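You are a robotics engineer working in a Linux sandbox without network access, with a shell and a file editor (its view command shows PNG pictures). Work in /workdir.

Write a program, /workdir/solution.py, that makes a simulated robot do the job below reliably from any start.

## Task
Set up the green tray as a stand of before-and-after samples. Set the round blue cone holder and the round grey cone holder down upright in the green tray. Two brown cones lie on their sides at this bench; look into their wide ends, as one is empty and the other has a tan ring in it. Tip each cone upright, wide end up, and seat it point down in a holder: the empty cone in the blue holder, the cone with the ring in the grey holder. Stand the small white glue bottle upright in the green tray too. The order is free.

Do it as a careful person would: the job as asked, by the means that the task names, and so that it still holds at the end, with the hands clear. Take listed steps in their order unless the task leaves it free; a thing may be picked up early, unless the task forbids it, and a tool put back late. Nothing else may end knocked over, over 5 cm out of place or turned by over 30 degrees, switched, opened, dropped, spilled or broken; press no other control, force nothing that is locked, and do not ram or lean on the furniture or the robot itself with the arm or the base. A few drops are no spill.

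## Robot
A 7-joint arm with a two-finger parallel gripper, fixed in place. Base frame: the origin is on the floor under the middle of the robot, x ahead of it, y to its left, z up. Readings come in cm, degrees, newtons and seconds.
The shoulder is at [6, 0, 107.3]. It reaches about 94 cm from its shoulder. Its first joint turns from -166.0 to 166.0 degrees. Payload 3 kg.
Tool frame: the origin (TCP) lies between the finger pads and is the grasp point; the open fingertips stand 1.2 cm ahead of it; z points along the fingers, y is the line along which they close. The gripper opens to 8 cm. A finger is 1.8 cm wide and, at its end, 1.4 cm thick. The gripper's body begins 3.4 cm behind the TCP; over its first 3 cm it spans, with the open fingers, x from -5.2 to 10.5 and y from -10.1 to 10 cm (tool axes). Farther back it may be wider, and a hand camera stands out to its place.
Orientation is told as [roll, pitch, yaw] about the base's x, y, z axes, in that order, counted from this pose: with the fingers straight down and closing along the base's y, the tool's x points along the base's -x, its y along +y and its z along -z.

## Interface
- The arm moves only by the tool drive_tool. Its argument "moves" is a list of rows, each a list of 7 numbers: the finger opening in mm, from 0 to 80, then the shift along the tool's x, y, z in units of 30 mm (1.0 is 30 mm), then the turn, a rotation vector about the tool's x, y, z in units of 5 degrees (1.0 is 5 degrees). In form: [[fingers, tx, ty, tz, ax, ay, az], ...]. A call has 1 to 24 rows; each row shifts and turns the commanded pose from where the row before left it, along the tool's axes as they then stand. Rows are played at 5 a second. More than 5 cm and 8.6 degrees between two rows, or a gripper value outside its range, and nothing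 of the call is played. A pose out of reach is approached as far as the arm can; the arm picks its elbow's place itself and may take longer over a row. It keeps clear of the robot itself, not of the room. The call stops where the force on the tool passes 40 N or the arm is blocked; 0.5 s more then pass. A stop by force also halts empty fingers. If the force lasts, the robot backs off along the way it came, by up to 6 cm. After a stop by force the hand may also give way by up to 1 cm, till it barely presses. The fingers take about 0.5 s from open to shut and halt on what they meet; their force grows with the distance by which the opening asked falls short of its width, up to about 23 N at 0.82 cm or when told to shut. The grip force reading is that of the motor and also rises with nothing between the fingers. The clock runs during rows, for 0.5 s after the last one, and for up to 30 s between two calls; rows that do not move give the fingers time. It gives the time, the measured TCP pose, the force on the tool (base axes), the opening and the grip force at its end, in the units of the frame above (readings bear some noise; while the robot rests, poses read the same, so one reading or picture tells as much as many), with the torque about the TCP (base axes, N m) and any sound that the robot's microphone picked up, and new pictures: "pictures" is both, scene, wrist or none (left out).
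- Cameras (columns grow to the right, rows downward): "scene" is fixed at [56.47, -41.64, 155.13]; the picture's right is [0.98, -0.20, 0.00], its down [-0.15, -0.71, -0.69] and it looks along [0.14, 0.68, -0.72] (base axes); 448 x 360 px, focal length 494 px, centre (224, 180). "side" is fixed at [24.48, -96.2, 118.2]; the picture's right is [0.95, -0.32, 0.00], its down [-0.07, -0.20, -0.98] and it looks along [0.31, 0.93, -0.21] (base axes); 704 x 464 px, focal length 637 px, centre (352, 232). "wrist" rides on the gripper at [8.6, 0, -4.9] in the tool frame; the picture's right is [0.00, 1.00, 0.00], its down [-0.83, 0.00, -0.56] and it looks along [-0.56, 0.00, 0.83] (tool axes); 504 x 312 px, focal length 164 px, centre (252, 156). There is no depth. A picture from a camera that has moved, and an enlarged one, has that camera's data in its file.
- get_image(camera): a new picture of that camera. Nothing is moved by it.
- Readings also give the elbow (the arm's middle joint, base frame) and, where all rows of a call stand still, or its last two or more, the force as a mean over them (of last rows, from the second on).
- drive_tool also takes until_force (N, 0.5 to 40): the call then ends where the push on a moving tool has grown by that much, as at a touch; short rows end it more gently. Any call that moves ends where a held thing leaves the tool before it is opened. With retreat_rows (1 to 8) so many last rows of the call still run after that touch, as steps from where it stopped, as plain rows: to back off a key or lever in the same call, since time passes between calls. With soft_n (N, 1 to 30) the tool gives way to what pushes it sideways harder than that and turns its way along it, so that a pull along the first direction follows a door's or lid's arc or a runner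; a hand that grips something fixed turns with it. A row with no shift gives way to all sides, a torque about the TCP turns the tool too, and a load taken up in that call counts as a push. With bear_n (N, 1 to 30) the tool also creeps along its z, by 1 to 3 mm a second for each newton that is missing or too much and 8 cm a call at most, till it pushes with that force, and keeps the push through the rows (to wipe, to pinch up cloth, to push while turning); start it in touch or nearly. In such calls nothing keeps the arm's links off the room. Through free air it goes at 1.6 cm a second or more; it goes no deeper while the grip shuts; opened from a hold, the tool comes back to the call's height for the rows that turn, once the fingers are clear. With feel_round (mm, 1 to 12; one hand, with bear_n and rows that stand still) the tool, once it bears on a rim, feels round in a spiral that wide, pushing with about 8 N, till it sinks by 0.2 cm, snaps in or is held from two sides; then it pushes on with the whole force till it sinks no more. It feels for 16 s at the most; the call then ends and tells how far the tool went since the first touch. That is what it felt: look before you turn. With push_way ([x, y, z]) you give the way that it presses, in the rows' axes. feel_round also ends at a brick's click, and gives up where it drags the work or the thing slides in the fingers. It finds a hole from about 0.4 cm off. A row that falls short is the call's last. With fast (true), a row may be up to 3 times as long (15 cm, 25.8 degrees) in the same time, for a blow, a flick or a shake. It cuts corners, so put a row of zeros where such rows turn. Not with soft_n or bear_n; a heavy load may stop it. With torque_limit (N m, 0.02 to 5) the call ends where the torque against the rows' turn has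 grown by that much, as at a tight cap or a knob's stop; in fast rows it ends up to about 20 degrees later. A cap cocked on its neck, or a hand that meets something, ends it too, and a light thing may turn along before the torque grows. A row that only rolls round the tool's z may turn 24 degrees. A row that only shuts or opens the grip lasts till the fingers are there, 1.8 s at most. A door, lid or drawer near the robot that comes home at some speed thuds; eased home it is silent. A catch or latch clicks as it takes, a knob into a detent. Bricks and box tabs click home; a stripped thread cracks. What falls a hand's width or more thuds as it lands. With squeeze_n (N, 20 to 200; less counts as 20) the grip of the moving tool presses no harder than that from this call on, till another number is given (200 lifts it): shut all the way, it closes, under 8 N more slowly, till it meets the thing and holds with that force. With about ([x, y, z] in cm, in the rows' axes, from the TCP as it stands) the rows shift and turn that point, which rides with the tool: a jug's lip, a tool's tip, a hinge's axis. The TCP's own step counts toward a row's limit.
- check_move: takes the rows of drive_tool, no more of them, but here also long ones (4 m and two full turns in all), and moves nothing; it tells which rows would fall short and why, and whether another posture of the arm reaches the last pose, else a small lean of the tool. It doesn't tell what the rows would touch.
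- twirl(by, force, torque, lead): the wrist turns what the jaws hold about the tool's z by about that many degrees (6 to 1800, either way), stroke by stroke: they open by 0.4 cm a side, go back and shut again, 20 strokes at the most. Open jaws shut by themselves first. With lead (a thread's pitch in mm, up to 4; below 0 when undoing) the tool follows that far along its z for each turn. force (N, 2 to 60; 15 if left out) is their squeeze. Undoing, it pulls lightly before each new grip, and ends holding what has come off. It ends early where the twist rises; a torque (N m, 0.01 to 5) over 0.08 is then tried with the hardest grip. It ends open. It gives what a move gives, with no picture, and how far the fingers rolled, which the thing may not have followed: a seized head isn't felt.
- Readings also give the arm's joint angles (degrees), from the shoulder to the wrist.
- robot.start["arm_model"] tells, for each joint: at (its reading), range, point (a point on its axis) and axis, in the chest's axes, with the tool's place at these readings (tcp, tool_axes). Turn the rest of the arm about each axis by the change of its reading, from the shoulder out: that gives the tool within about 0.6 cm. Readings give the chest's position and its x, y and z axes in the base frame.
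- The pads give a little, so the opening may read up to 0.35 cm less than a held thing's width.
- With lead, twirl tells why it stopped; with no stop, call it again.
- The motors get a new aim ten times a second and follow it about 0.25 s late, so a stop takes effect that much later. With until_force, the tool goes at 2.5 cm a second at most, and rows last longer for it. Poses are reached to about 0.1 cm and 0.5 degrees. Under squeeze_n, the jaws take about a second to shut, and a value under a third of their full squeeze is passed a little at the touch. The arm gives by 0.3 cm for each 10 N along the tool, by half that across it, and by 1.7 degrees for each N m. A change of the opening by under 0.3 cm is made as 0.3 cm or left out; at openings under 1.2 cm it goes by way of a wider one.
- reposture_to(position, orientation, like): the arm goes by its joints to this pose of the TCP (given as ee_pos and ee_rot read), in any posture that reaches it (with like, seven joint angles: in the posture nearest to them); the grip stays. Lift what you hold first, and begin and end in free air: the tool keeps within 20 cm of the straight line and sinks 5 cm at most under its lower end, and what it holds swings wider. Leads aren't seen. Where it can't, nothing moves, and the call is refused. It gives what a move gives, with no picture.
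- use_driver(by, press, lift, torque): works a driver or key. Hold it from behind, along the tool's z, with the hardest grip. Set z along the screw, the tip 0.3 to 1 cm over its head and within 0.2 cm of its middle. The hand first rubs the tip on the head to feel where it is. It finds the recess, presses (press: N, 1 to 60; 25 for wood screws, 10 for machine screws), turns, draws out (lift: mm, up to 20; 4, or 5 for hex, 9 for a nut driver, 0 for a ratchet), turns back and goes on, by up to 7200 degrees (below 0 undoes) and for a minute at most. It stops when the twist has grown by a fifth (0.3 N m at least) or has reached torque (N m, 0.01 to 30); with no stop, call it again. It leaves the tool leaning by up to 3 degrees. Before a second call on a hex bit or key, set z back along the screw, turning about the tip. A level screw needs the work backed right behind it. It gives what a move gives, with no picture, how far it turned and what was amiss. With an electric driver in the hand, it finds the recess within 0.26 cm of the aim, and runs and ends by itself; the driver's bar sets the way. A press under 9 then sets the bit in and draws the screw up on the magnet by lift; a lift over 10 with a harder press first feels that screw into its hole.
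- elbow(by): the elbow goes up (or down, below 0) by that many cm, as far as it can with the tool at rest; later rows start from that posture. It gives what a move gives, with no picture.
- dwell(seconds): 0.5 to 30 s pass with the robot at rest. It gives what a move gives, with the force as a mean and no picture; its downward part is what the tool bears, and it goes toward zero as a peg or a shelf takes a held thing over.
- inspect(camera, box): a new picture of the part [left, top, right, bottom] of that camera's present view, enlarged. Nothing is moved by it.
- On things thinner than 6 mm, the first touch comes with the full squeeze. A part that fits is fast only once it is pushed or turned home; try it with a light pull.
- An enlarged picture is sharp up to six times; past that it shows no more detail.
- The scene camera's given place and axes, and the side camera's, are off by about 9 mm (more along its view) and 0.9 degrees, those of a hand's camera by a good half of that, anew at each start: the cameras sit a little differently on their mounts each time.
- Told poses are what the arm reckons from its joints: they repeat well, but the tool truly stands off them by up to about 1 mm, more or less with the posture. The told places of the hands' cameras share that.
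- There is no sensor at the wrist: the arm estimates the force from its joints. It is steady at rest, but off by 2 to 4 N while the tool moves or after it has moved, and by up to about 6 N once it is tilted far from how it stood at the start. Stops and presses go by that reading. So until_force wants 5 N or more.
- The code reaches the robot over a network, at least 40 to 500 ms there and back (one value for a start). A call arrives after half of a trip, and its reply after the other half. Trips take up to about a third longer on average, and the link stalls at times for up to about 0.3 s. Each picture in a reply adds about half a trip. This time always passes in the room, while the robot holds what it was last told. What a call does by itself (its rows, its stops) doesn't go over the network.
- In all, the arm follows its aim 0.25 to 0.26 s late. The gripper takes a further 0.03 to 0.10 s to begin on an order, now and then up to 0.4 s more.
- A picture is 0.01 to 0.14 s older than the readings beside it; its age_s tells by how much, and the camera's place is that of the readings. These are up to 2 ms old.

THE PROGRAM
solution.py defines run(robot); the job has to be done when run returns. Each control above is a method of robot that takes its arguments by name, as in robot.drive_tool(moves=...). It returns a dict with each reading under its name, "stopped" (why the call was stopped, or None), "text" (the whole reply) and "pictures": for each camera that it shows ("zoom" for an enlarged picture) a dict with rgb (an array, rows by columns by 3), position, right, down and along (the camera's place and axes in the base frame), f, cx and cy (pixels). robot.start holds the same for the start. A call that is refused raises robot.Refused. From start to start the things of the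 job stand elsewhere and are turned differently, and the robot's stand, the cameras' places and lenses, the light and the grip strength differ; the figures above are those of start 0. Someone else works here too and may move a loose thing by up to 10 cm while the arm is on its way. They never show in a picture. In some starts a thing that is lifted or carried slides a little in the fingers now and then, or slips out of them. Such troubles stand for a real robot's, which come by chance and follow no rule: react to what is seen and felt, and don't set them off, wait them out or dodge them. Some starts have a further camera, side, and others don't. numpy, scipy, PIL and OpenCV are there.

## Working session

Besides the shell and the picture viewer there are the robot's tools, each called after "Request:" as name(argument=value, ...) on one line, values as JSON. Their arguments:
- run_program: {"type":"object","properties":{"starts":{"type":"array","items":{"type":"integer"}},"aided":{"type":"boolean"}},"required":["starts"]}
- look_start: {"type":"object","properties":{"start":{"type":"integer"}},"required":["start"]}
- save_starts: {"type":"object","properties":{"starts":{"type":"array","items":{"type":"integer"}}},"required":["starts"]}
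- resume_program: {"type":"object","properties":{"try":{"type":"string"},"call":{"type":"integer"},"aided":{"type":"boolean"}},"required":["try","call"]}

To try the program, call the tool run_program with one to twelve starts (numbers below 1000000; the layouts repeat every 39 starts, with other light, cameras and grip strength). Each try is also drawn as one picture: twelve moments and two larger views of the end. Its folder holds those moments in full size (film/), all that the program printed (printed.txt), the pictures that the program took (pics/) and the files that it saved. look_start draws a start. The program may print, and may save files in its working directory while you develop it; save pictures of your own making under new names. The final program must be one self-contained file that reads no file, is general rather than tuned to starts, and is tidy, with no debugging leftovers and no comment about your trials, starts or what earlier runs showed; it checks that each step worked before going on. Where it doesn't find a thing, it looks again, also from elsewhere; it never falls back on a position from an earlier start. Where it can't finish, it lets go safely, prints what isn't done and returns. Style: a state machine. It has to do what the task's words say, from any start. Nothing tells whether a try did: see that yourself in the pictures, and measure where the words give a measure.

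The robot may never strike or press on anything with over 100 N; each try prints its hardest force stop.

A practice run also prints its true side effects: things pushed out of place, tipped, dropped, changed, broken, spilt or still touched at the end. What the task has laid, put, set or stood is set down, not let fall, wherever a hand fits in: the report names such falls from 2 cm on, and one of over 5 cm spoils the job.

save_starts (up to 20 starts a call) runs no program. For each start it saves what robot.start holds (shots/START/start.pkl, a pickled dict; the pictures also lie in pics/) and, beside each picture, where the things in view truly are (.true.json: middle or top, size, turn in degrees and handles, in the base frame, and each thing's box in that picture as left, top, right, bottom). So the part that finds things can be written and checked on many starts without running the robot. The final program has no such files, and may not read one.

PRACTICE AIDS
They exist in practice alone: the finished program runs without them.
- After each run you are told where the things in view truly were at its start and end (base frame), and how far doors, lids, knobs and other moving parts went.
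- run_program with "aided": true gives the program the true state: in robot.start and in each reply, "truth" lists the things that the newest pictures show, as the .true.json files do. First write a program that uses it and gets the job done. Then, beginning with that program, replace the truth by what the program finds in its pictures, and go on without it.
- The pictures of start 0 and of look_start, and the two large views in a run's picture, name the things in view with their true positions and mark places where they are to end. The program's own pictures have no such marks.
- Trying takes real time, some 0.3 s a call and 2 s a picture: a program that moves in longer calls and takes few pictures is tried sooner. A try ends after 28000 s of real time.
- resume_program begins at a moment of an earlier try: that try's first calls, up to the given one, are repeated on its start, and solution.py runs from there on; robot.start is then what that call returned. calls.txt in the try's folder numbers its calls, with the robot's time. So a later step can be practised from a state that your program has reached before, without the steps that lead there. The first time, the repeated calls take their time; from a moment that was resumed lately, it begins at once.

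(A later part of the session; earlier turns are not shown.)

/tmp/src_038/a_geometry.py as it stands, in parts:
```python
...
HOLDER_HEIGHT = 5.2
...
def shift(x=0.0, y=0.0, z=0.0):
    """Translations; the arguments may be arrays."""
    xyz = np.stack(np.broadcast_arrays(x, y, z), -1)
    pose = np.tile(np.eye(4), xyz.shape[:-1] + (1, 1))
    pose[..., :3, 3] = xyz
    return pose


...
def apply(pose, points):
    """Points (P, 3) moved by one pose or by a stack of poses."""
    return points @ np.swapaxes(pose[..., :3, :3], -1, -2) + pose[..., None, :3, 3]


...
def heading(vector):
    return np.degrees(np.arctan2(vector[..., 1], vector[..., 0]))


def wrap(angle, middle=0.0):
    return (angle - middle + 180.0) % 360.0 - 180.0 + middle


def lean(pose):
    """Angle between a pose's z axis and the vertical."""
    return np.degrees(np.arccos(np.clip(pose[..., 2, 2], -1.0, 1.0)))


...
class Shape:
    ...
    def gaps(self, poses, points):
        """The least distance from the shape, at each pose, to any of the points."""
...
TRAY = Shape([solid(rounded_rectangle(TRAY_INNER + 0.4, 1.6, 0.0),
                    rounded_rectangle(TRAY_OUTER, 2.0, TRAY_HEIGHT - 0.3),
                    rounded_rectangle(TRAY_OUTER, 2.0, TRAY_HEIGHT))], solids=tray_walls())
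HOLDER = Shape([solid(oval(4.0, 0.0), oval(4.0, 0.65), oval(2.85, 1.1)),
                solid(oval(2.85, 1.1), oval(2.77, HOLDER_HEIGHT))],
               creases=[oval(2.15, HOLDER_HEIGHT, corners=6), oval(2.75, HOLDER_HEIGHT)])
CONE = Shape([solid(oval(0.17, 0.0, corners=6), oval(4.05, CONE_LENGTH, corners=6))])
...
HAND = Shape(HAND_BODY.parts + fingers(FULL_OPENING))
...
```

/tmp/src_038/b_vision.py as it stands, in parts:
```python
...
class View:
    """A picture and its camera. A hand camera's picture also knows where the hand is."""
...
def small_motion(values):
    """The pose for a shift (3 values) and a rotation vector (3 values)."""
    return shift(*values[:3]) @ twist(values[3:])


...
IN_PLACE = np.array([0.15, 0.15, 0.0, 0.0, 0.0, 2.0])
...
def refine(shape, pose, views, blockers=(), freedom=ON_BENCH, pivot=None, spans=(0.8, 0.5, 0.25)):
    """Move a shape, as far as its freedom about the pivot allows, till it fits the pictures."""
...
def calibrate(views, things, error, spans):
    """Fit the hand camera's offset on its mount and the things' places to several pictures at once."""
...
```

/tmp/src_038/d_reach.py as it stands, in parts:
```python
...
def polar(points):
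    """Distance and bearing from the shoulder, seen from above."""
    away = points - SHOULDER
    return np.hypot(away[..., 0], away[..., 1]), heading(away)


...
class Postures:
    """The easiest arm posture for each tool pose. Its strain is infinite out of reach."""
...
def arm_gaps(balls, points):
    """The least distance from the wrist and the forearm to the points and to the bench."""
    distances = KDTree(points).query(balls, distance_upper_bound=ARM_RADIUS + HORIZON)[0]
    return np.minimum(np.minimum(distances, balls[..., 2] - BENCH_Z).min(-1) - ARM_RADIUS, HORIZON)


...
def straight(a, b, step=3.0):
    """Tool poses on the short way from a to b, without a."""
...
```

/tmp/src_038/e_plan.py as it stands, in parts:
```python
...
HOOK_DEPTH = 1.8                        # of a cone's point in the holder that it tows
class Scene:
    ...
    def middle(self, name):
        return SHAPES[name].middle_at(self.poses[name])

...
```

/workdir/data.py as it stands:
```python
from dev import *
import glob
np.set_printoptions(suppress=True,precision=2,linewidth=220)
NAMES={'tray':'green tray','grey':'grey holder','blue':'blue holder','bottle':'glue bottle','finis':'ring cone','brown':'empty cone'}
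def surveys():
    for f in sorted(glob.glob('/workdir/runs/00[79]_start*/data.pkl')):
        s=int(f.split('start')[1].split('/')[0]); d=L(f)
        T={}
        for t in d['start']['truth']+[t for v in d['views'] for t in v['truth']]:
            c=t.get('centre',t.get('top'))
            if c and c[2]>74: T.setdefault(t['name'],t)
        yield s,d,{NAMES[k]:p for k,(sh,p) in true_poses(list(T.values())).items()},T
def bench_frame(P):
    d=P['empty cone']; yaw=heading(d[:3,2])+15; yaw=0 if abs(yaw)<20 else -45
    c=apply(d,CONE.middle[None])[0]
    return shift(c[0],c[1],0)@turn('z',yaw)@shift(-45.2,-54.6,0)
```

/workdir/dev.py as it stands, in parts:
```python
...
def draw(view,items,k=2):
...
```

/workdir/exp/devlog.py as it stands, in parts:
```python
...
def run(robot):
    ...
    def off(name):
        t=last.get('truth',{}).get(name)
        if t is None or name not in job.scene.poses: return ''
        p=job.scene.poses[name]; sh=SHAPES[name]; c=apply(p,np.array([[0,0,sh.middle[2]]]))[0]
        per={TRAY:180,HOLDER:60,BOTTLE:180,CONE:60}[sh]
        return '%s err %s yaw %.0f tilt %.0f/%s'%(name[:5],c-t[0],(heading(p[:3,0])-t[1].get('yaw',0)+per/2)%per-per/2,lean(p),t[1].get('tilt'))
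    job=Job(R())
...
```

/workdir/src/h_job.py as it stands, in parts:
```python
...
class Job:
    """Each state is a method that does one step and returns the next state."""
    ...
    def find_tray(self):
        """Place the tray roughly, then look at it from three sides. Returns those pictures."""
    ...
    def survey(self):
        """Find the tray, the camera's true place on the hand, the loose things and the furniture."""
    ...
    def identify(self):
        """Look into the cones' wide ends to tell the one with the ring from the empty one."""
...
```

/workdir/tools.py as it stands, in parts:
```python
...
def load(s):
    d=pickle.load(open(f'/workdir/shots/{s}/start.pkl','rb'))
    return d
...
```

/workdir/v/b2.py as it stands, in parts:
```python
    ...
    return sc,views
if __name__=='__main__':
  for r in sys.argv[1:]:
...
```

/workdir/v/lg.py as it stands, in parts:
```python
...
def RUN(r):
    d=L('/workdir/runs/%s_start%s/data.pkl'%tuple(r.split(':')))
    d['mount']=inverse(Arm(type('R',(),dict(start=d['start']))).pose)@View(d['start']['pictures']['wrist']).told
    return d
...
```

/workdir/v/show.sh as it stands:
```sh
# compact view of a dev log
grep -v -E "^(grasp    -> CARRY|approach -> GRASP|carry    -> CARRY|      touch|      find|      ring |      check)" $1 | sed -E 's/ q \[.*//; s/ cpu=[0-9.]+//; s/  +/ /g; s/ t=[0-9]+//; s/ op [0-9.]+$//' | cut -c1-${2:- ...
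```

```bash
cd /workdir; ls runs/038_start346/pics | head -24 | tr '\n' ' '; cat runs/038_start346/pics/$(ls runs/038_start346/pics | grep json | sed -n 4p); echo; head -30 runs/038_start346/calls.txt | tr '\n' ';'; echo; ls runs/038_start346/film | head -30 | tr '\n' ' '; echo; bash v/show.sh runs/039_start337/dev.txt 150 | tail -42
```

```text
000_scene.json 000_scene.png 000_side.json 000_side.png 000_wrist.json 000_wrist.png 006_wrist.json 006_wrist.png 010_wrist.json 010_wrist.png 013_wrist.json 013_wrist.png 017_wrist.json 017_wrist.png 018_zoom.json 018_zoom.png 022_wrist.json 022_wrist.png 023_zoom.json 023_zoom.png 027_wrist.json 027_wrist.png 031_wrist.json 031_wrist.png {"position": [26.87, 61.36, 111.84], "right": [-0.1426, -0.9898, 0.0043], "down": [-0.82, 0.1206, 0.5595], "along": [-0.5543, 0.0763, -0.8288], "f": 164.1, "cx": 252.0, "cy": 156.0, "age_s": 0.028}
1 0.7 s check_move;2 0.8 s check_move;3 6.2 s drive_tool;4 8.2 s drive_tool;5 8.3 s get_image;6 8.6 s check_move;7 12.6 s drive_tool;8 12.7 s get_image;9 12.9 s check_move;10 17.1 s drive_tool;11 17.2 s get_image;12 17.7 s check_move;13 21.1 s drive_tool;14 21.2 s get_image;15 21.4 s inspect;16 21.6 s check_move;17 24.4 s drive_tool;18 24.5 s get_image;19 24.6 s inspect;20 54.8 s check_move;21 57.0 s drive_tool;22 57.1 s get_image;23 57.4 s check_move;24 61.1 s drive_tool;25 61.3 s get_image;26 61.9 s check_move;27 62.0 s check_move;28 67.5 s drive_tool;29 69.1 s drive_tool;30 69.2 s get_image;
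00_0s.png 01_61s.png 02_105s.png 03_179s.png 04_257s.png 05_367s.png 06_514s.png 07_713s.png 08_944s.png 09_1185s.png 10_1397s.png 11_1557s.png 
[('RLIMIT_AS', (-1, -1)), ('RLIMIT_CPU', (-1, -1)), ('RLIMIT_DATA', (-1, -1)), ('RLIMIT_RSS', (-1, -1))]
survey -> IDENTIFY pic=7 M202/206 [ 0.11 -0.06 -0.58 -0.06 -0.11 0.22] 2688
 green tray [13.03 65.91 77.5 ] green err [ 0.03 -0.09 0. ] yaw -0 tilt 0/None
 blue holder [45.2 67.74 77.6 ] blue err [ 0.1 -0.16 0. ] yaw -7 tilt 0/0
 first cone [45.27 54.5 76.75] 
 second cone [ 7.66 58.57 77.15] 
 grey holder [33.06 55.85 77.6 ] grey err [ 0.06 -0.15 0. ] yaw -1 tilt 0/0
 glue bottle [66.41 61.24 80.4 ] glue err [ 0.21 -0.16 0. ] yaw 6 tilt 0/0
identify -> PLAN pic=9
plan -> APPROACH pic=9 M233/257 grey holder final=1 | r62.1 a64 z78.7 tilt0 to115 | r74.5 a85 z79.1 tilt0 to-180
carry -> PLACE pic=13 M233/257 grey err [ 0.07 -0.01 -0.03] yaw 0 tilt 0/0
place -> PLAN pic=14 M233/257 grey err [ 0.09 -0.01 0. ] yaw -2 tilt 0/0
plan -> APPROACH pic=14 M236/257 ring cone final=1 | r63.0 a88 z79.8 tilt34 to136 | r73.2 a85 z85.8 tilt48 to-2
carry -> PLACE pic=18 M236/257 ring err [ 0.07 -0.18 -0.18] yaw -1 tilt 0/1
place -> PLAN pic=19 M236/257 ring err [ 0.04 -0.19 -0.03] yaw 2 tilt 0/0
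plan -> APPROACH pic=19 M236/257 glue bottle final=1 | r85.9 a45 z82.5 tilt38 to-29 | r66.9 a79 z82.9 tilt38 to0
 STOP stopped in row 4: the held thing left the tool; the commanded pose is now the measured one [1.1, 0.7, 1.8]
carry -> PLAN pic=21 M236/257
plan -> SEARCH pic=21 M236/257 glue bottle final=1 | r85.8 a46 z82.5 tilt38 to-29 | r66.9 a79 z82.9 tilt38 to0
search -> PLAN pic=23
plan -> APPROACH pic=23 M236/257 glue bottle final=1 | r86.6 a46 z82.5 tilt38 to-22 | r66.9 a79 z82.9 tilt38 to0
grasp -> PLAN pic=26 M236/257
plan -> APPROACH pic=26 M236/257 glue bottle final=1 | r86.5 a46 z82.5 tilt38 to-36 | r67.1 a79 z82.9 tilt38 to90
 STOP stopped in row 4: the held thing left the tool; the commanded pose is now the measured one [1.5, 0.0, 2.4]
 travel FAILED r67.1 a79 z84.4 tilt38 to89 from r85.9 a47 z92.0 tilt38 to-32
carry -> PLAN pic=29 M236/257
plan -> SEARCH pic=29 M236/257 glue bottle final=1 | r86.5 a46 z82.5 tilt38 to-36 | r67.1 a79 z82.9 tilt38 to89
 travel FAILED r79.7 a45 z100.0 tilt0 to161 from r73.2 a42 z100.0 tilt0 to21
search -> PLAN pic=32
plan -> APPROACH pic=32 M223/306 glue bottle final=0 | r79.8 a40 z77.0 tilt52 to53 | r78.4 a52 z82.5 tilt38 to-37
 slid 0.64 0.0
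carry -> PLACE pic=36 M223/306 glue err [ 0.16 -0.05 0.06] yaw -9 tilt 0/1
place -> PLAN pic=37 M223/306 glue err [ 0.19 -0.07 0. ] yaw -4 tilt 0/0
plan -> APPROACH pic=37 M236/306 glue bottle final=1 | r78.7 a52 z82.5 tilt26 to43 | r67.1 a79 z82.9 tilt26 to75
carry -> PLACE pic=41 M236/306 glue err [ 0.18 -0.08 0.02] yaw -1 tilt 0/0
place -> PLAN pic=42 M236/306 glue err [ 0.09 -0.11 0. ] yaw 2 tilt 0/0
plan -> APPROACH pic=42 M236/306 blue holder final=1 | r78.3 a60 z78.7 tilt0 to-12 | r58.1 a83 z79.1 tilt0 to0
place -> PLAN pic=45 M236/306 blue err [ 0.08 -0.13 0. ] yaw 0 tilt 0/0
leave -> None pic=45 M236/306 
```

```bash
cd /workdir/v; cat > rp.py <<'EOF'
# replay the survey of a clean run from its saved pictures
from lg import *
import json,os
from PIL import Image
def pics(r):
    d='/workdir/runs/%s_start%s/pics/'%tuple(r.split(':')); out=[]
    for f in sorted(os.listdir(d),key=lambda f:(int(f.split('_')[0]),f)):
        if f.endswith('.json') and 'true' not in f:
            p=json.load(open(d+f)); p['rgb']=np.array(Image.open(d+f[:-4]+'png').convert('RGB')); p['name']=f[:-5]; out.append(p)
    return out
MOUNT=None
def mount():
    global MOUNT
    if MOUNT is None: MOUNT=RUN('039:346')['mount']
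    return MOUNT
def replay_job(r):
    P=pics(r); start={p['name'].split('_')[1]:p for p in P if p['name'].startswith('000')}; rest=[p for p in P if not p['name'].startswith('000')]
    class Rob:
        Refused=RuntimeError
        def get_image(s,camera): return {'pictures':{'wrist':rest.pop(0)}}
        def inspect(s,camera,box): return {'pictures':{'zoom':rest.pop(0)}}
    rob=Rob(); rob.start=dict(RUN('039:346')['start']); rob.start['pictures']=dict(start)
    job=Job(rob); job.eyes.mount=mount(); job.go=lambda goal: True; job.rest=rest
    return job
def pose_s(p): return '%s yaw %.0f lean %.0f'%(p[:3,3],heading(p[:3,0]),lean(p))
if __name__=='__main__':
    job=replay_job(sys.argv[1]); views=job.find_tray(); print('rough',pose_s(job.scene.poses['green tray']))
    job.eyes.calibrate(views,(2.0,1.2,0.6,0.3)); print('cal',pose_s(job.scene.poses['green tray']),job.eyes.error)
    print('support',refine(TRAY,job.scene.poses['green tray'],views,(),IN_PLACE,spans=(0.25,)).support)
    cv2.imwrite('a.png',np.hstack([draw(v,[(TRAY,job.scene.poses['green tray'])],k=1) for v in views]))
EOF
export OMP_NUM_THREADS=1 OPENBLAS_NUM_THREADS=1; python rp.py 038:346; head -8 ../runs/039_start346/dev.txt | cut -c1-150
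```

```text
rough [13.5 66.  75. ] yaw 180 lean 0
cal [13.75 66.02 75.  ] yaw 180 lean 0 [ 0.2  -0.21  1.02  0.02  0.31  0.11]
support 0.7009345794392523
[('RLIMIT_AS', (-1, -1)), ('RLIMIT_CPU', (-1, -1)), ('RLIMIT_DATA', (-1, -1)), ('RLIMIT_RSS', (-1, -1))]
      find second cone False 
survey   -> IDENTIFY t=25 cpu=41.0 pic=7 M202/207 [ 0.45  0.46  1.44  0.    0.31 -0.45] 2718
      green tray [12.91 66.06 77.5 ] green err [-0.09  0.06  0.  ] yaw 0 tilt 0/None
      blue holder [51.95 67.21 77.6 ] blue  err [-0.05  0.11  0.  ] yaw -3 tilt 0/0
      first cone [45.14 54.75 76.75] 
      grey holder [32.94 56.07 77.6 ] grey  err [-0.06  0.07  0.  ] yaw 1 tilt 0/0
      glue bottle [60.67 51.9  80.4 ] glue  err [-0.03  0.1   0.  ] yaw 0 tilt 0/0
```

View /workdir/v/a.png

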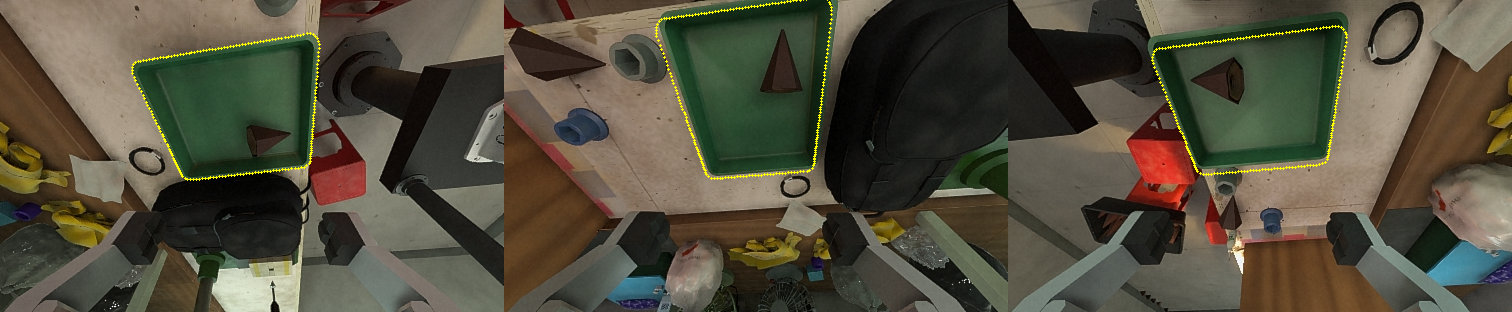

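```bash
cd /workdir/v; cat > rp2.py <<'EOF'
from rp import *
import time
def sup(views,pose): return refine(TRAY,pose,views,(),IN_PLACE,spans=(0.25,)).support
for r in sys.argv[1:]:
    try: job=replay_job(r); views=job.find_tray()
    except Exception as e: print(r,'skip',e); continue
    rough=job.scene.poses['green tray']; out=[]; t=time.process_time()
    for dx,dy in [(0,0),(1,1),(1,-1),(-1,1),(-1,-1)]:
        e,(p,)=calibrate(views,[(TRAY,rough@shift(dx,dy))],np.zeros(6),(2.0,1.2,0.6,0.3)); out.append((sup(views,p),p,e))
    best=max(out,key=lambda o:o[0])
    print(r,' '.join('%.2f(%.1f)'%(s,np.linalg.norm((p-best[1])[:2,3])) for s,p,e in out),best[1][:2,3],'%.1fs'%(time.process_time()-t),flush=True)
EOF
export OMP_NUM_THREADS=1 OPENBLAS_NUM_THREADS=1
L=$(ls ../runs | grep -E '^0(19|21|22|25|26|33|38|39)_' | sed 's/_start/:/'); A=$(echo "$L" | awk 'NR%2'); B=$(echo "$L" | awk '(NR+1)%2')
(timeout 560 python rp2.py $A > o1.txt 2>&1 &); timeout 560 python rp2.py $B > o2.txt 2>&1; sleep 8; cat o1.txt o2.txt | wc -l; cat o1.txt o2.txt | sort -k2 | head -14; echo; cat o1.txt o2.txt | grep -E "\((0\.[3-9]|[1-9]\.[0-9])\)" | wc -l;  cat o1.txt o2.txt | grep -E "\((0\.[3-9]|[1-9]\.[0-9])\)" | head -20
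```

```text
76
026:313 0.59(0.3) 0.48(0.7) 0.71(2.0) 0.50(0.5) 0.95(0.0) [12.92 70.95] 0.6s
039:346 0.63(0.4) 0.98(0.0) 0.71(0.5) 0.70(0.5) 0.70(0.9) [12.87 66.06] 0.5s
038:346 0.70(0.8) 0.98(0.0) 0.75(0.5) 0.75(0.5) 0.70(0.9) [12.92 66.07] 0.6s
019:10 0.80(0.0) 0.80(0.0) 0.80(0.0) 0.80(0.0) 0.80(0.0) [11.82 72.47] 0.6s
019:1 0.83(0.0) 0.78(0.4) 0.79(0.5) 0.83(0.0) 0.84(0.0) [13.07 70.86] 0.7s
033:335 0.85(0.0) 0.78(0.4) 0.85(0.0) 0.86(0.0) 0.85(0.0) [55.75 37.46] 0.5s
026:316 0.85(0.0) 0.80(0.4) 0.58(1.3) 0.85(0.0) 0.85(0.0) [55.71 37.37] 0.5s
033:330 0.85(0.0) 0.86(0.0) 0.85(0.0) 0.85(0.0) 0.85(0.0) [12.85 65.97] 0.6s
022:225 0.85(0.0) 0.86(0.0) 0.85(0.0) 0.85(0.0) 0.85(0.0) [56.6  38.49] 0.6s
026:319 0.86(0.0) 0.64(0.4) 0.87(0.0) 0.62(0.2) 0.87(0.0) [13.01 66.02] 1.2s
033:329 0.87(0.0) 0.61(0.4) 0.87(0.0) 0.51(0.5) 0.87(0.0) [12.91 65.99] 0.6s
033:324 0.87(0.0) 0.87(0.0) 0.87(0.0) 0.87(0.0) 0.87(0.0) [12.9  65.99] 0.9s
026:322 0.87(0.0) 0.87(0.0) 0.88(0.0) 0.87(0.0) 0.88(0.0) [11.94 72.4 ] 0.7s
026:323 0.88(0.0) 0.87(0.0) 0.88(0.0) 0.88(0.0) 0.88(0.0) [12.96 66.03] 0.6s

20
021:130 0.95(0.0) 0.95(0.0) 0.69(0.4) 0.95(0.0) 0.95(0.0) [12.98 65.85] 0.6s
022:213 0.96(0.0) 0.96(0.0) 0.96(0.0) 0.96(0.0) 0.78(0.5) [13.03 65.95] 0.6s
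025:47 0.97(0.0) 0.98(0.0) 0.57(0.7) 0.97(0.0) 0.97(0.0) [55.86 37.48] 0.5s
026:313 0.59(0.3) 0.48(0.7) 0.71(2.0) 0.50(0.5) 0.95(0.0) [12.92 70.95] 0.6s
026:319 0.86(0.0) 0.64(0.4) 0.87(0.0) 0.62(0.2) 0.87(0.0) [13.01 66.02] 1.2s
033:325 0.97(0.0) 0.97(0.0) 0.60(0.8) 0.97(0.0) 0.71(0.8) [12.99 66.1 ] 0.6s
033:329 0.87(0.0) 0.61(0.4) 0.87(0.0) 0.51(0.5) 0.87(0.0) [12.91 65.99] 0.6s
033:335 0.85(0.0) 0.78(0.4) 0.85(0.0) 0.86(0.0) 0.85(0.0) [55.75 37.46] 0.5s
038:337 0.96(0.0) 0.67(0.3) 0.96(0.0) 0.95(0.0) 0.96(0.0) [13.05 65.89] 0.6s
019:1 0.83(0.0) 0.78(0.4) 0.79(0.5) 0.83(0.0) 0.84(0.0) [13.07 70.86] 0.7s
021:120 0.97(0.0) 0.96(0.0) 0.59(0.7) 0.97(0.0) 0.72(0.5) [55.84 37.53] 0.6s
021:134 0.95(0.0) 0.83(0.1) 0.45(3.0) 0.96(0.0) 0.94(0.0) [12.94 65.98] 0.9s
022:218 0.95(0.0) 0.64(0.3) 0.96(0.0) 0.95(0.0) 0.96(0.0) [55.72 37.35] 0.6s
026:314 0.95(0.0) 0.95(0.0) 0.73(0.5) 0.95(0.0) 0.74(0.5) [13.05 66.04] 0.6s
026:316 0.85(0.0) 0.80(0.4) 0.58(1.3) 0.85(0.0) 0.85(0.0) [55.71 37.37] 0.5s
033:328 0.95(0.0) 0.95(0.0) 0.77(0.4) 0.95(0.0) 0.95(0.0) [13.08 65.97] 0.6s
038:336 0.95(0.0) 0.62(0.3) 0.73(0.5) 0.66(0.7) 0.95(0.0) [55.76 37.39] 0.6s
038:346 0.70(0.8) 0.98(0.0) 0.75(0.5) 0.75(0.5) 0.70(0.9) [12.92 66.07] 0.6s
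039:337 0.95(0.0) 0.69(0.4) 0.95(0.0) 0.95(0.0) 0.95(0.0) [13.05 65.89] 0.6s
039:346 0.63(0.4) 0.98(0.0) 0.71(0.5) 0.70(0.5) 0.70(0.9) [12.87 66.06] 0.5s
```

```bash
cd /workdir/v; export OMP_NUM_THREADS=1 OPENBLAS_NUM_THREADS=1; cat > rp3.py <<'EOF'
from rp import *
job=replay_job(sys.argv[1]); job.survey(); print(job.eyes.error,len(job.scene.furniture),job.rest[0]['name'])
for n,p in job.scene.poses.items(): print(n,job.scene.middle(n),pose_s(p))
job.identify(); print(job.eyes.error,job.rest[0]['name'])
for n,p in job.scene.poses.items(): print(n,job.scene.middle(n),pose_s(p))
for p in job.rest[:26]:
    T=View(p,mount()).tool; r,a=polar(T[:3,3]); print(p['name'],T[:3,3],'tilt %.0f'%(180-lean(T)),end=' | ')
import pickle; pickle.dump((job.scene,job.eyes.error,job.eyes.cast),open('rp3.pkl','wb'))
EOF
python rp3.py 038:343; echo; sed -n 26,110p ../runs/038_start343/calls.txt | sed 's/ s drive_tool/D/; s/ s check_move/c/; s/ s get_image/IMG/' | tr '\n' ';'
```

```text
[ 0.11  0.4  -0.46  0.37 -0.76  0.29] 2008 027_wrist
green tray [55.78 37.52 77.5 ] [55.78 37.52 75.  ] yaw 135 lean 0
blue holder [89.45 35.17 77.6 ] [89.45 35.17 75.  ] yaw 25 lean 0
first cone [46.77 36.12 77.15] [43.16 33.14 75.54] yaw 130 lean 71
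second cone [70.55  6.7  76.75] [68.22 10.76 75.14] yaw 30 lean 71
grey holder [62.88 16.27 77.6 ] [62.88 16.27 75.  ] yaw 16 lean 0
glue bottle [99.51  5.71 80.4 ] [99.51  5.71 75.  ] yaw 122 lean 0
[ 0.06  0.52 -0.4   0.59 -0.68  0.34] 035_wrist
green tray [55.78 37.52 77.5 ] [55.78 37.52 75.  ] yaw 135 lean 0
blue holder [89.4  35.16 77.6 ] [89.4  35.16 75.  ] yaw 22 lean 0
grey holder [62.87 16.29 77.6 ] [62.87 16.29 75.  ] yaw 16 lean 0
glue bottle [99.37  5.78 80.4 ] [99.37  5.78 75.  ] yaw 122 lean 0
empty cone [70.53  6.72 76.75] [68.2  10.78 75.14] yaw 30 lean 71
ring cone [46.76 36.14 77.15] [43.16 33.16 75.54] yaw 130 lean 71
035_wrist [62.81 16.31 89.76] tilt 0 | 038_wrist [62.89 16.27 83.76] tilt 0 | 044_wrist [62.84 16.33 79.76] tilt 0 | 048_wrist [53.91 27.82 80.65] tilt 0 | 054_wrist [53.97 27.76 90.07] tilt 0 | 058_wrist [57.48 39.58 88.23] tilt 39 | 060_wrist [53.8  38.94 83.71] tilt 39 | 066_wrist [50.76 38.48 80.76] tilt 39 | 070_wrist [54.94 27.18 92.1 ] tilt 40 | 076_wrist [61.34 23.74 94.27] tilt 40 | 080_wrist [81.73 32.15 88.04] tilt 42 | 082_wrist [85.27 33.67 83.59] tilt 42 | 087_wrist [73.35 -5.22 87.33] tilt 45 | 089_wrist [72.88 -1.13 82.95] tilt 45 | 095_wrist [72.29  2.45 80.4 ] tilt 45 | 099_wrist [90.25 36.52 92.73] tilt 60 | 106_wrist [79.2  31.79 91.67] tilt 62 | 110_wrist [72.04  2.46 81.24] tilt 45 | 115_wrist [73.27 -5.33 87.35] tilt 45 | 119_wrist [68.3  27.01 99.94] tilt 0 | 122_wrist [ 70.58  34.31 100.08] tilt 0 | 126_wrist [81.08 32.55 89.03] tilt 24 | 128_wrist [83.41 33.33 83.38] tilt 24 | 133_wrist [85.49 33.88 79.89] tilt 24 | 137_wrist [61.94 43.29 82.17] tilt 24 | 140_wrist [57.95 47.59 81.82] tilt 25 | 
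26 71.9c;27 74.9D;28 75.0IMG;29 77.1D;30 77.2IMG;31 78.6D;32 81.4D;33 82.8D;34 84.4D;35 84.5IMG;36 84.9c;37 88.3D;38 88.4IMG;39 89.9D;40 91.5D;41 93.1D;42 95.3D;43 95.4IMG;44 97.8c;45 100.6D;46 100.7IMG;47 102.5D;48 102.6IMG;49 104.0D;50 106.8D;51 108.2D;52 109.6D;53 109.7IMG;54 110.0c;55 115.4D;56 115.5IMG;57 117.1D;58 120.5D;59 121.9D;60 124.3D;61 124.4IMG;62 127.9c;63 132.1D;64 132.2IMG;65 134.0D;66 134.1IMG;67 136.1D;68 139.8c;69 144.8D;70 144.9IMG;71 146.8D;72 146.9IMG;73 148.2D;74 151.0D;75 152.4D;76 154.0D;77 154.1IMG;78 154.4c;79 159.3D;80 159.4IMG;81 161.0D;82 164.5D;83 169.9D;84 171.0D;85 174.0D;86 174.1IMG;87 174.4c;88 179.2D;89 179.3IMG;90 180.7D;91 182.3D;92 183.7D;93 185.9D;94 186.0IMG;95 186.3c;96 191.5D;97 191.6IMG;98 191.8c;99 195.6D;100 195.6IMG;101 199.2c;102 203.0D;103 203.1IMG;104 205.1D;105 205.2IMG;106 206.6D;107 209.4D;108 210.8D;109 212.4D;110 212.5IMG;
```

```bash
cd /workdir/v; export OMP_NUM_THREADS=1 OPENBLAS_NUM_THREADS=1; cat > rp4.py <<'EOF'
from rp import *
import pickle
sc,err,cast=pickle.load(open('rp3.pkl','rb'))
P={p['name']:p for p in pics('038:343')}
names=[n for n in P if 76<=int(n.split('_')[0])<=175]
sc.poses['grey holder']=shift(53.97,27.76,75.4)
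ims=[]
for n in names:
    v=View(P[n],mount()); T=v.tool; print(n,T[:3,3],'tilt %.0f to %.0f'%(180-lean(T),wrap(heading(T[:3,2])-polar(T[:3,3])[1])),end=' | ')
for n in ['076','119','122','126','133','137','140']+[x[:3] for x in names if int(x[:3])>140][:5]:
    v=View(P[n+'_wrist'],mount()); v.camera=v.told@small_motion(err)
    im=draw(v,[(TRAY,sc.poses['green tray']),(HOLDER,sc.poses['grey holder'])],k=1); cv2.putText(im,n,(5,20),0,0.7,(255,255,255),2); ims.append(cv2.resize(im,None,fx=0.8,fy=0.8))
cv2.imwrite('a.png',np.vstack([np.hstack(ims[k:k+3]) for k in range(0,12,3)]))
EOF
python rp4.py; echo; sed -n 110,150p ../runs/038_start343/calls.txt | sed 's/ s drive_tool/D/; s/ s check_move/c/; s/ s get_image/IMG/' | tr '\n' ';'
```

```text
076_wrist [61.34 23.74 94.27] tilt 40 to 129 | 080_wrist [81.73 32.15 88.04] tilt 42 to -1 | 082_wrist [85.27 33.67 83.59] tilt 42 to -1 | 087_wrist [73.35 -5.22 87.33] tilt 45 to 102 | 089_wrist [72.88 -1.13 82.95] tilt 45 to 101 | 095_wrist [72.29  2.45 80.4 ] tilt 45 to 95 | 099_wrist [90.25 36.52 92.73] tilt 60 to -0 | 106_wrist [79.2  31.79 91.67] tilt 62 to 3 | 110_wrist [72.04  2.46 81.24] tilt 45 to 95 | 115_wrist [73.27 -5.33 87.35] tilt 45 to 102 | 119_wrist [68.3  27.01 99.94] tilt 0 to -27 | 122_wrist [ 70.58  34.31 100.08] tilt 0 to 153 | 126_wrist [81.08 32.55 89.03] tilt 24 to -6 | 128_wrist [83.41 33.33 83.38] tilt 24 to -6 | 133_wrist [85.49 33.88 79.89] tilt 24 to -6 | 137_wrist [61.94 43.29 82.17] tilt 24 to 46 | 140_wrist [57.95 47.59 81.82] tilt 25 to 46 | 148_wrist [55.6  37.49 80.08] tilt 24 to 172 | 154_wrist [59.83 39.89 88.42] tilt 24 to 172 | 160_wrist [ 52.98  35.31 107.04] tilt 0 to 126 | 163_wrist [ 53.68  40.29 107.04] tilt 0 to 157 | 169_wrist [74.1  -5.01 87.1 ] tilt 45 to 110 | 171_wrist [73.08 -0.87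 82.98] tilt 45 to 105 | 
110 212.5IMG;111 213.0c;112 218.0D;113 218.1IMG;114 218.5c;115 220.7D;116 220.8IMG;117 221.2c;118 222.2D;119 222.4c;120 222.5c;121 227.9D;122 229.7D;123 229.8IMG;124 231.2D;125 232.4D;126 233.8D;127 235.2D;128 237.4D;129 237.5IMG;130 237.9c;131 238.0c;132 243.3D;133 245.6D;134 245.7IMG;135 245.8c;136 250.0D;137 250.1IMG;138 251.5c;139 251.6c;140 256.9D;141 260.1D;142 260.2IMG;143 261.9D;144 262.0IMG;145 263.4D;146 266.1D;147 267.5D;148 268.9D;149 269.0IMG;150 269.4c;
```

View /workdir/v/a.png

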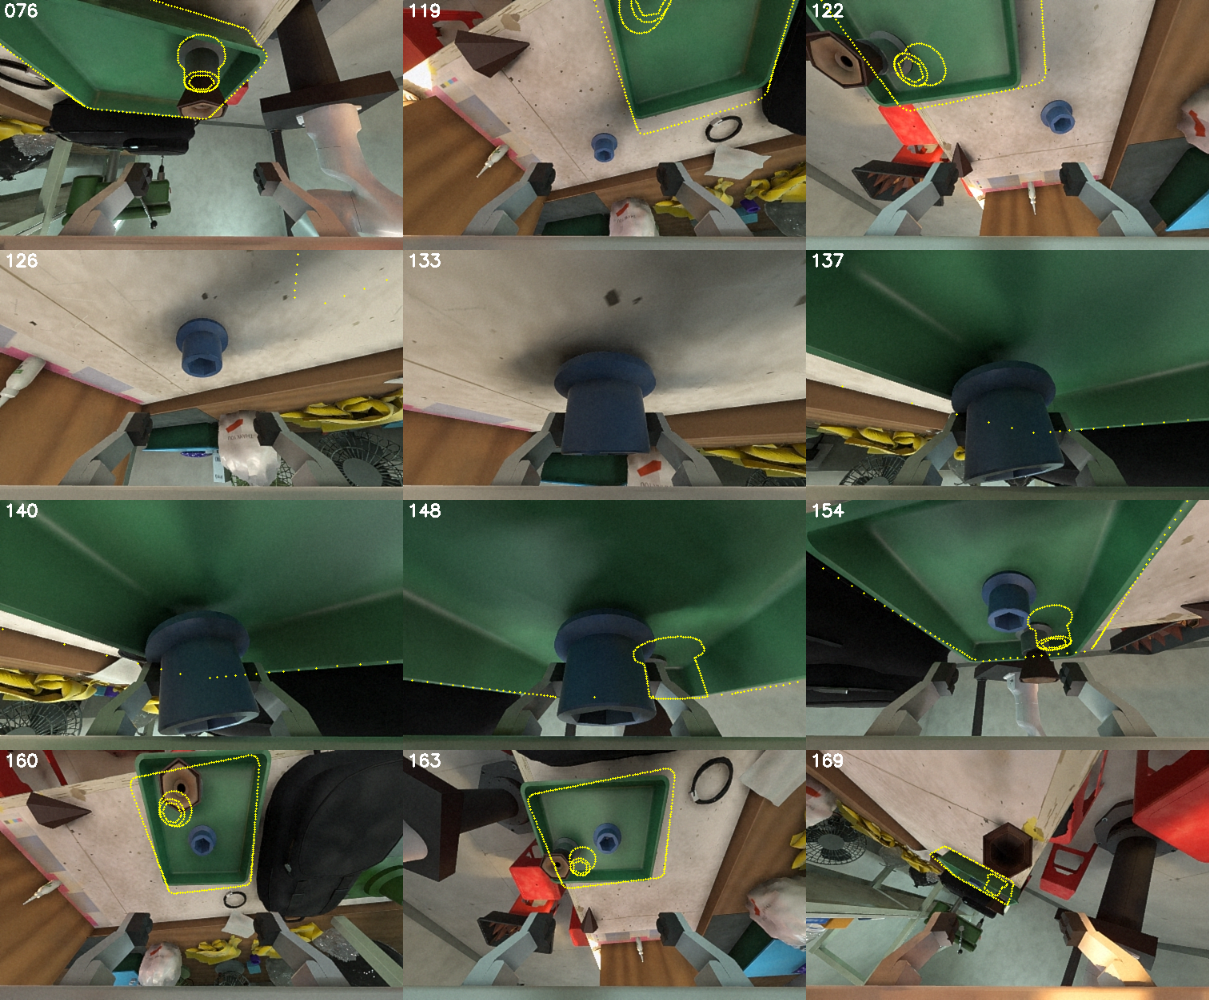

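```bash
cd /workdir/v; export OMP_NUM_THREADS=1 OPENBLAS_NUM_THREADS=1; cat > rp5.py <<'EOF'
from rp import *
import pickle
sc,err,cast=pickle.load(open('rp3.pkl','rb'))
P={p['name']:p for p in pics('038:343')}
sc.poses['grey holder']=shift(53.97,27.76,75.4); sc.poses['ring cone']=shift(53.97,27.76,75.85)
T={n:View(P[n+'_wrist'],mount()).tool for n in ('076','080','082','087','095','099','106','110')}
pts=apply(sc.poses['ring cone'],CONE.points)
hook=shift(z=-(HOLDER_HEIGHT+1.0))@T['099']; end=shift(z=-(HOOK_DEPTH+3.0))@T['106']
print('x axis',T['099'][:3,0])
for nm,way in (('pull',np.vstack([hook[None],straight(hook,end,2.0)])),('082',T['082'][None]),('095',T['095'][None])):
    po=Postures(way); print(nm); print(' tcp',way[[0,-1],:3,3].ravel()); print(' hand',HAND.gaps(way,pts)); print(' arm',arm_gaps(po.balls,pts)); print(' strain',po.strain,'roll',po.roll); print(po.balls[-1,12:18].ravel())
EOF
python rp5.py; ls ../runs/038_start343/film
```

```text
x axis [0.46 0.2  0.86]
pull
 tcp [90.25 36.52 86.53 79.2  31.79 86.87]
 hand [3. 3. 3. 3. 3. 3. 3. 3.]
 arm [ 3.    2.21  2.03  0.69 -0.81 -2.03 -2.58 -2.59]
 strain [1.63 0.2  0.22 0.46 0.88 1.43 2.08 2.83] roll [-180.02 -174.27 -174.27 -174.27 -174.27 -174.27 -174.27 -174.27]
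[ 59.59  20.96  88.94  57.48  24.92  88.66  55.61  28.45  88.41  51.85  25.86  96.23  49.02  21.51 104.18  46.66  16.28 112.18]
082
 tcp [85.27 33.67 83.59 85.27 33.67 83.59]
 hand [3.]
 arm [2.96]
 strain [0.19] roll [-174.27]
[ 66.89  24.91  93.16  64.93  28.96  92.88  63.2   32.55  92.62  57.56  29.15  98.84  52.78  23.96 105.18  48.44  17.86 111.58]
095
 tcp [72.29  2.45 80.4  72.29  2.45 80.4 ]
 hand [3.]
 arm [3.]
 strain [0.54] roll [-174.27]
[ 66.8   -9.09  98.92  69.48  -6.35 101.29  71.86  -3.92 103.4   65.08  -4.15 109.41  57.12  -5.6  114.35  48.56  -7.65 118.78]
00_0s.png
01_52s.png
02_72s.png
03_95s.png
04_122s.png
05_148s.png
06_191s.png
07_230s.png
08_291s.png
09_383s.png
10_485s.png
11_572s.png
```

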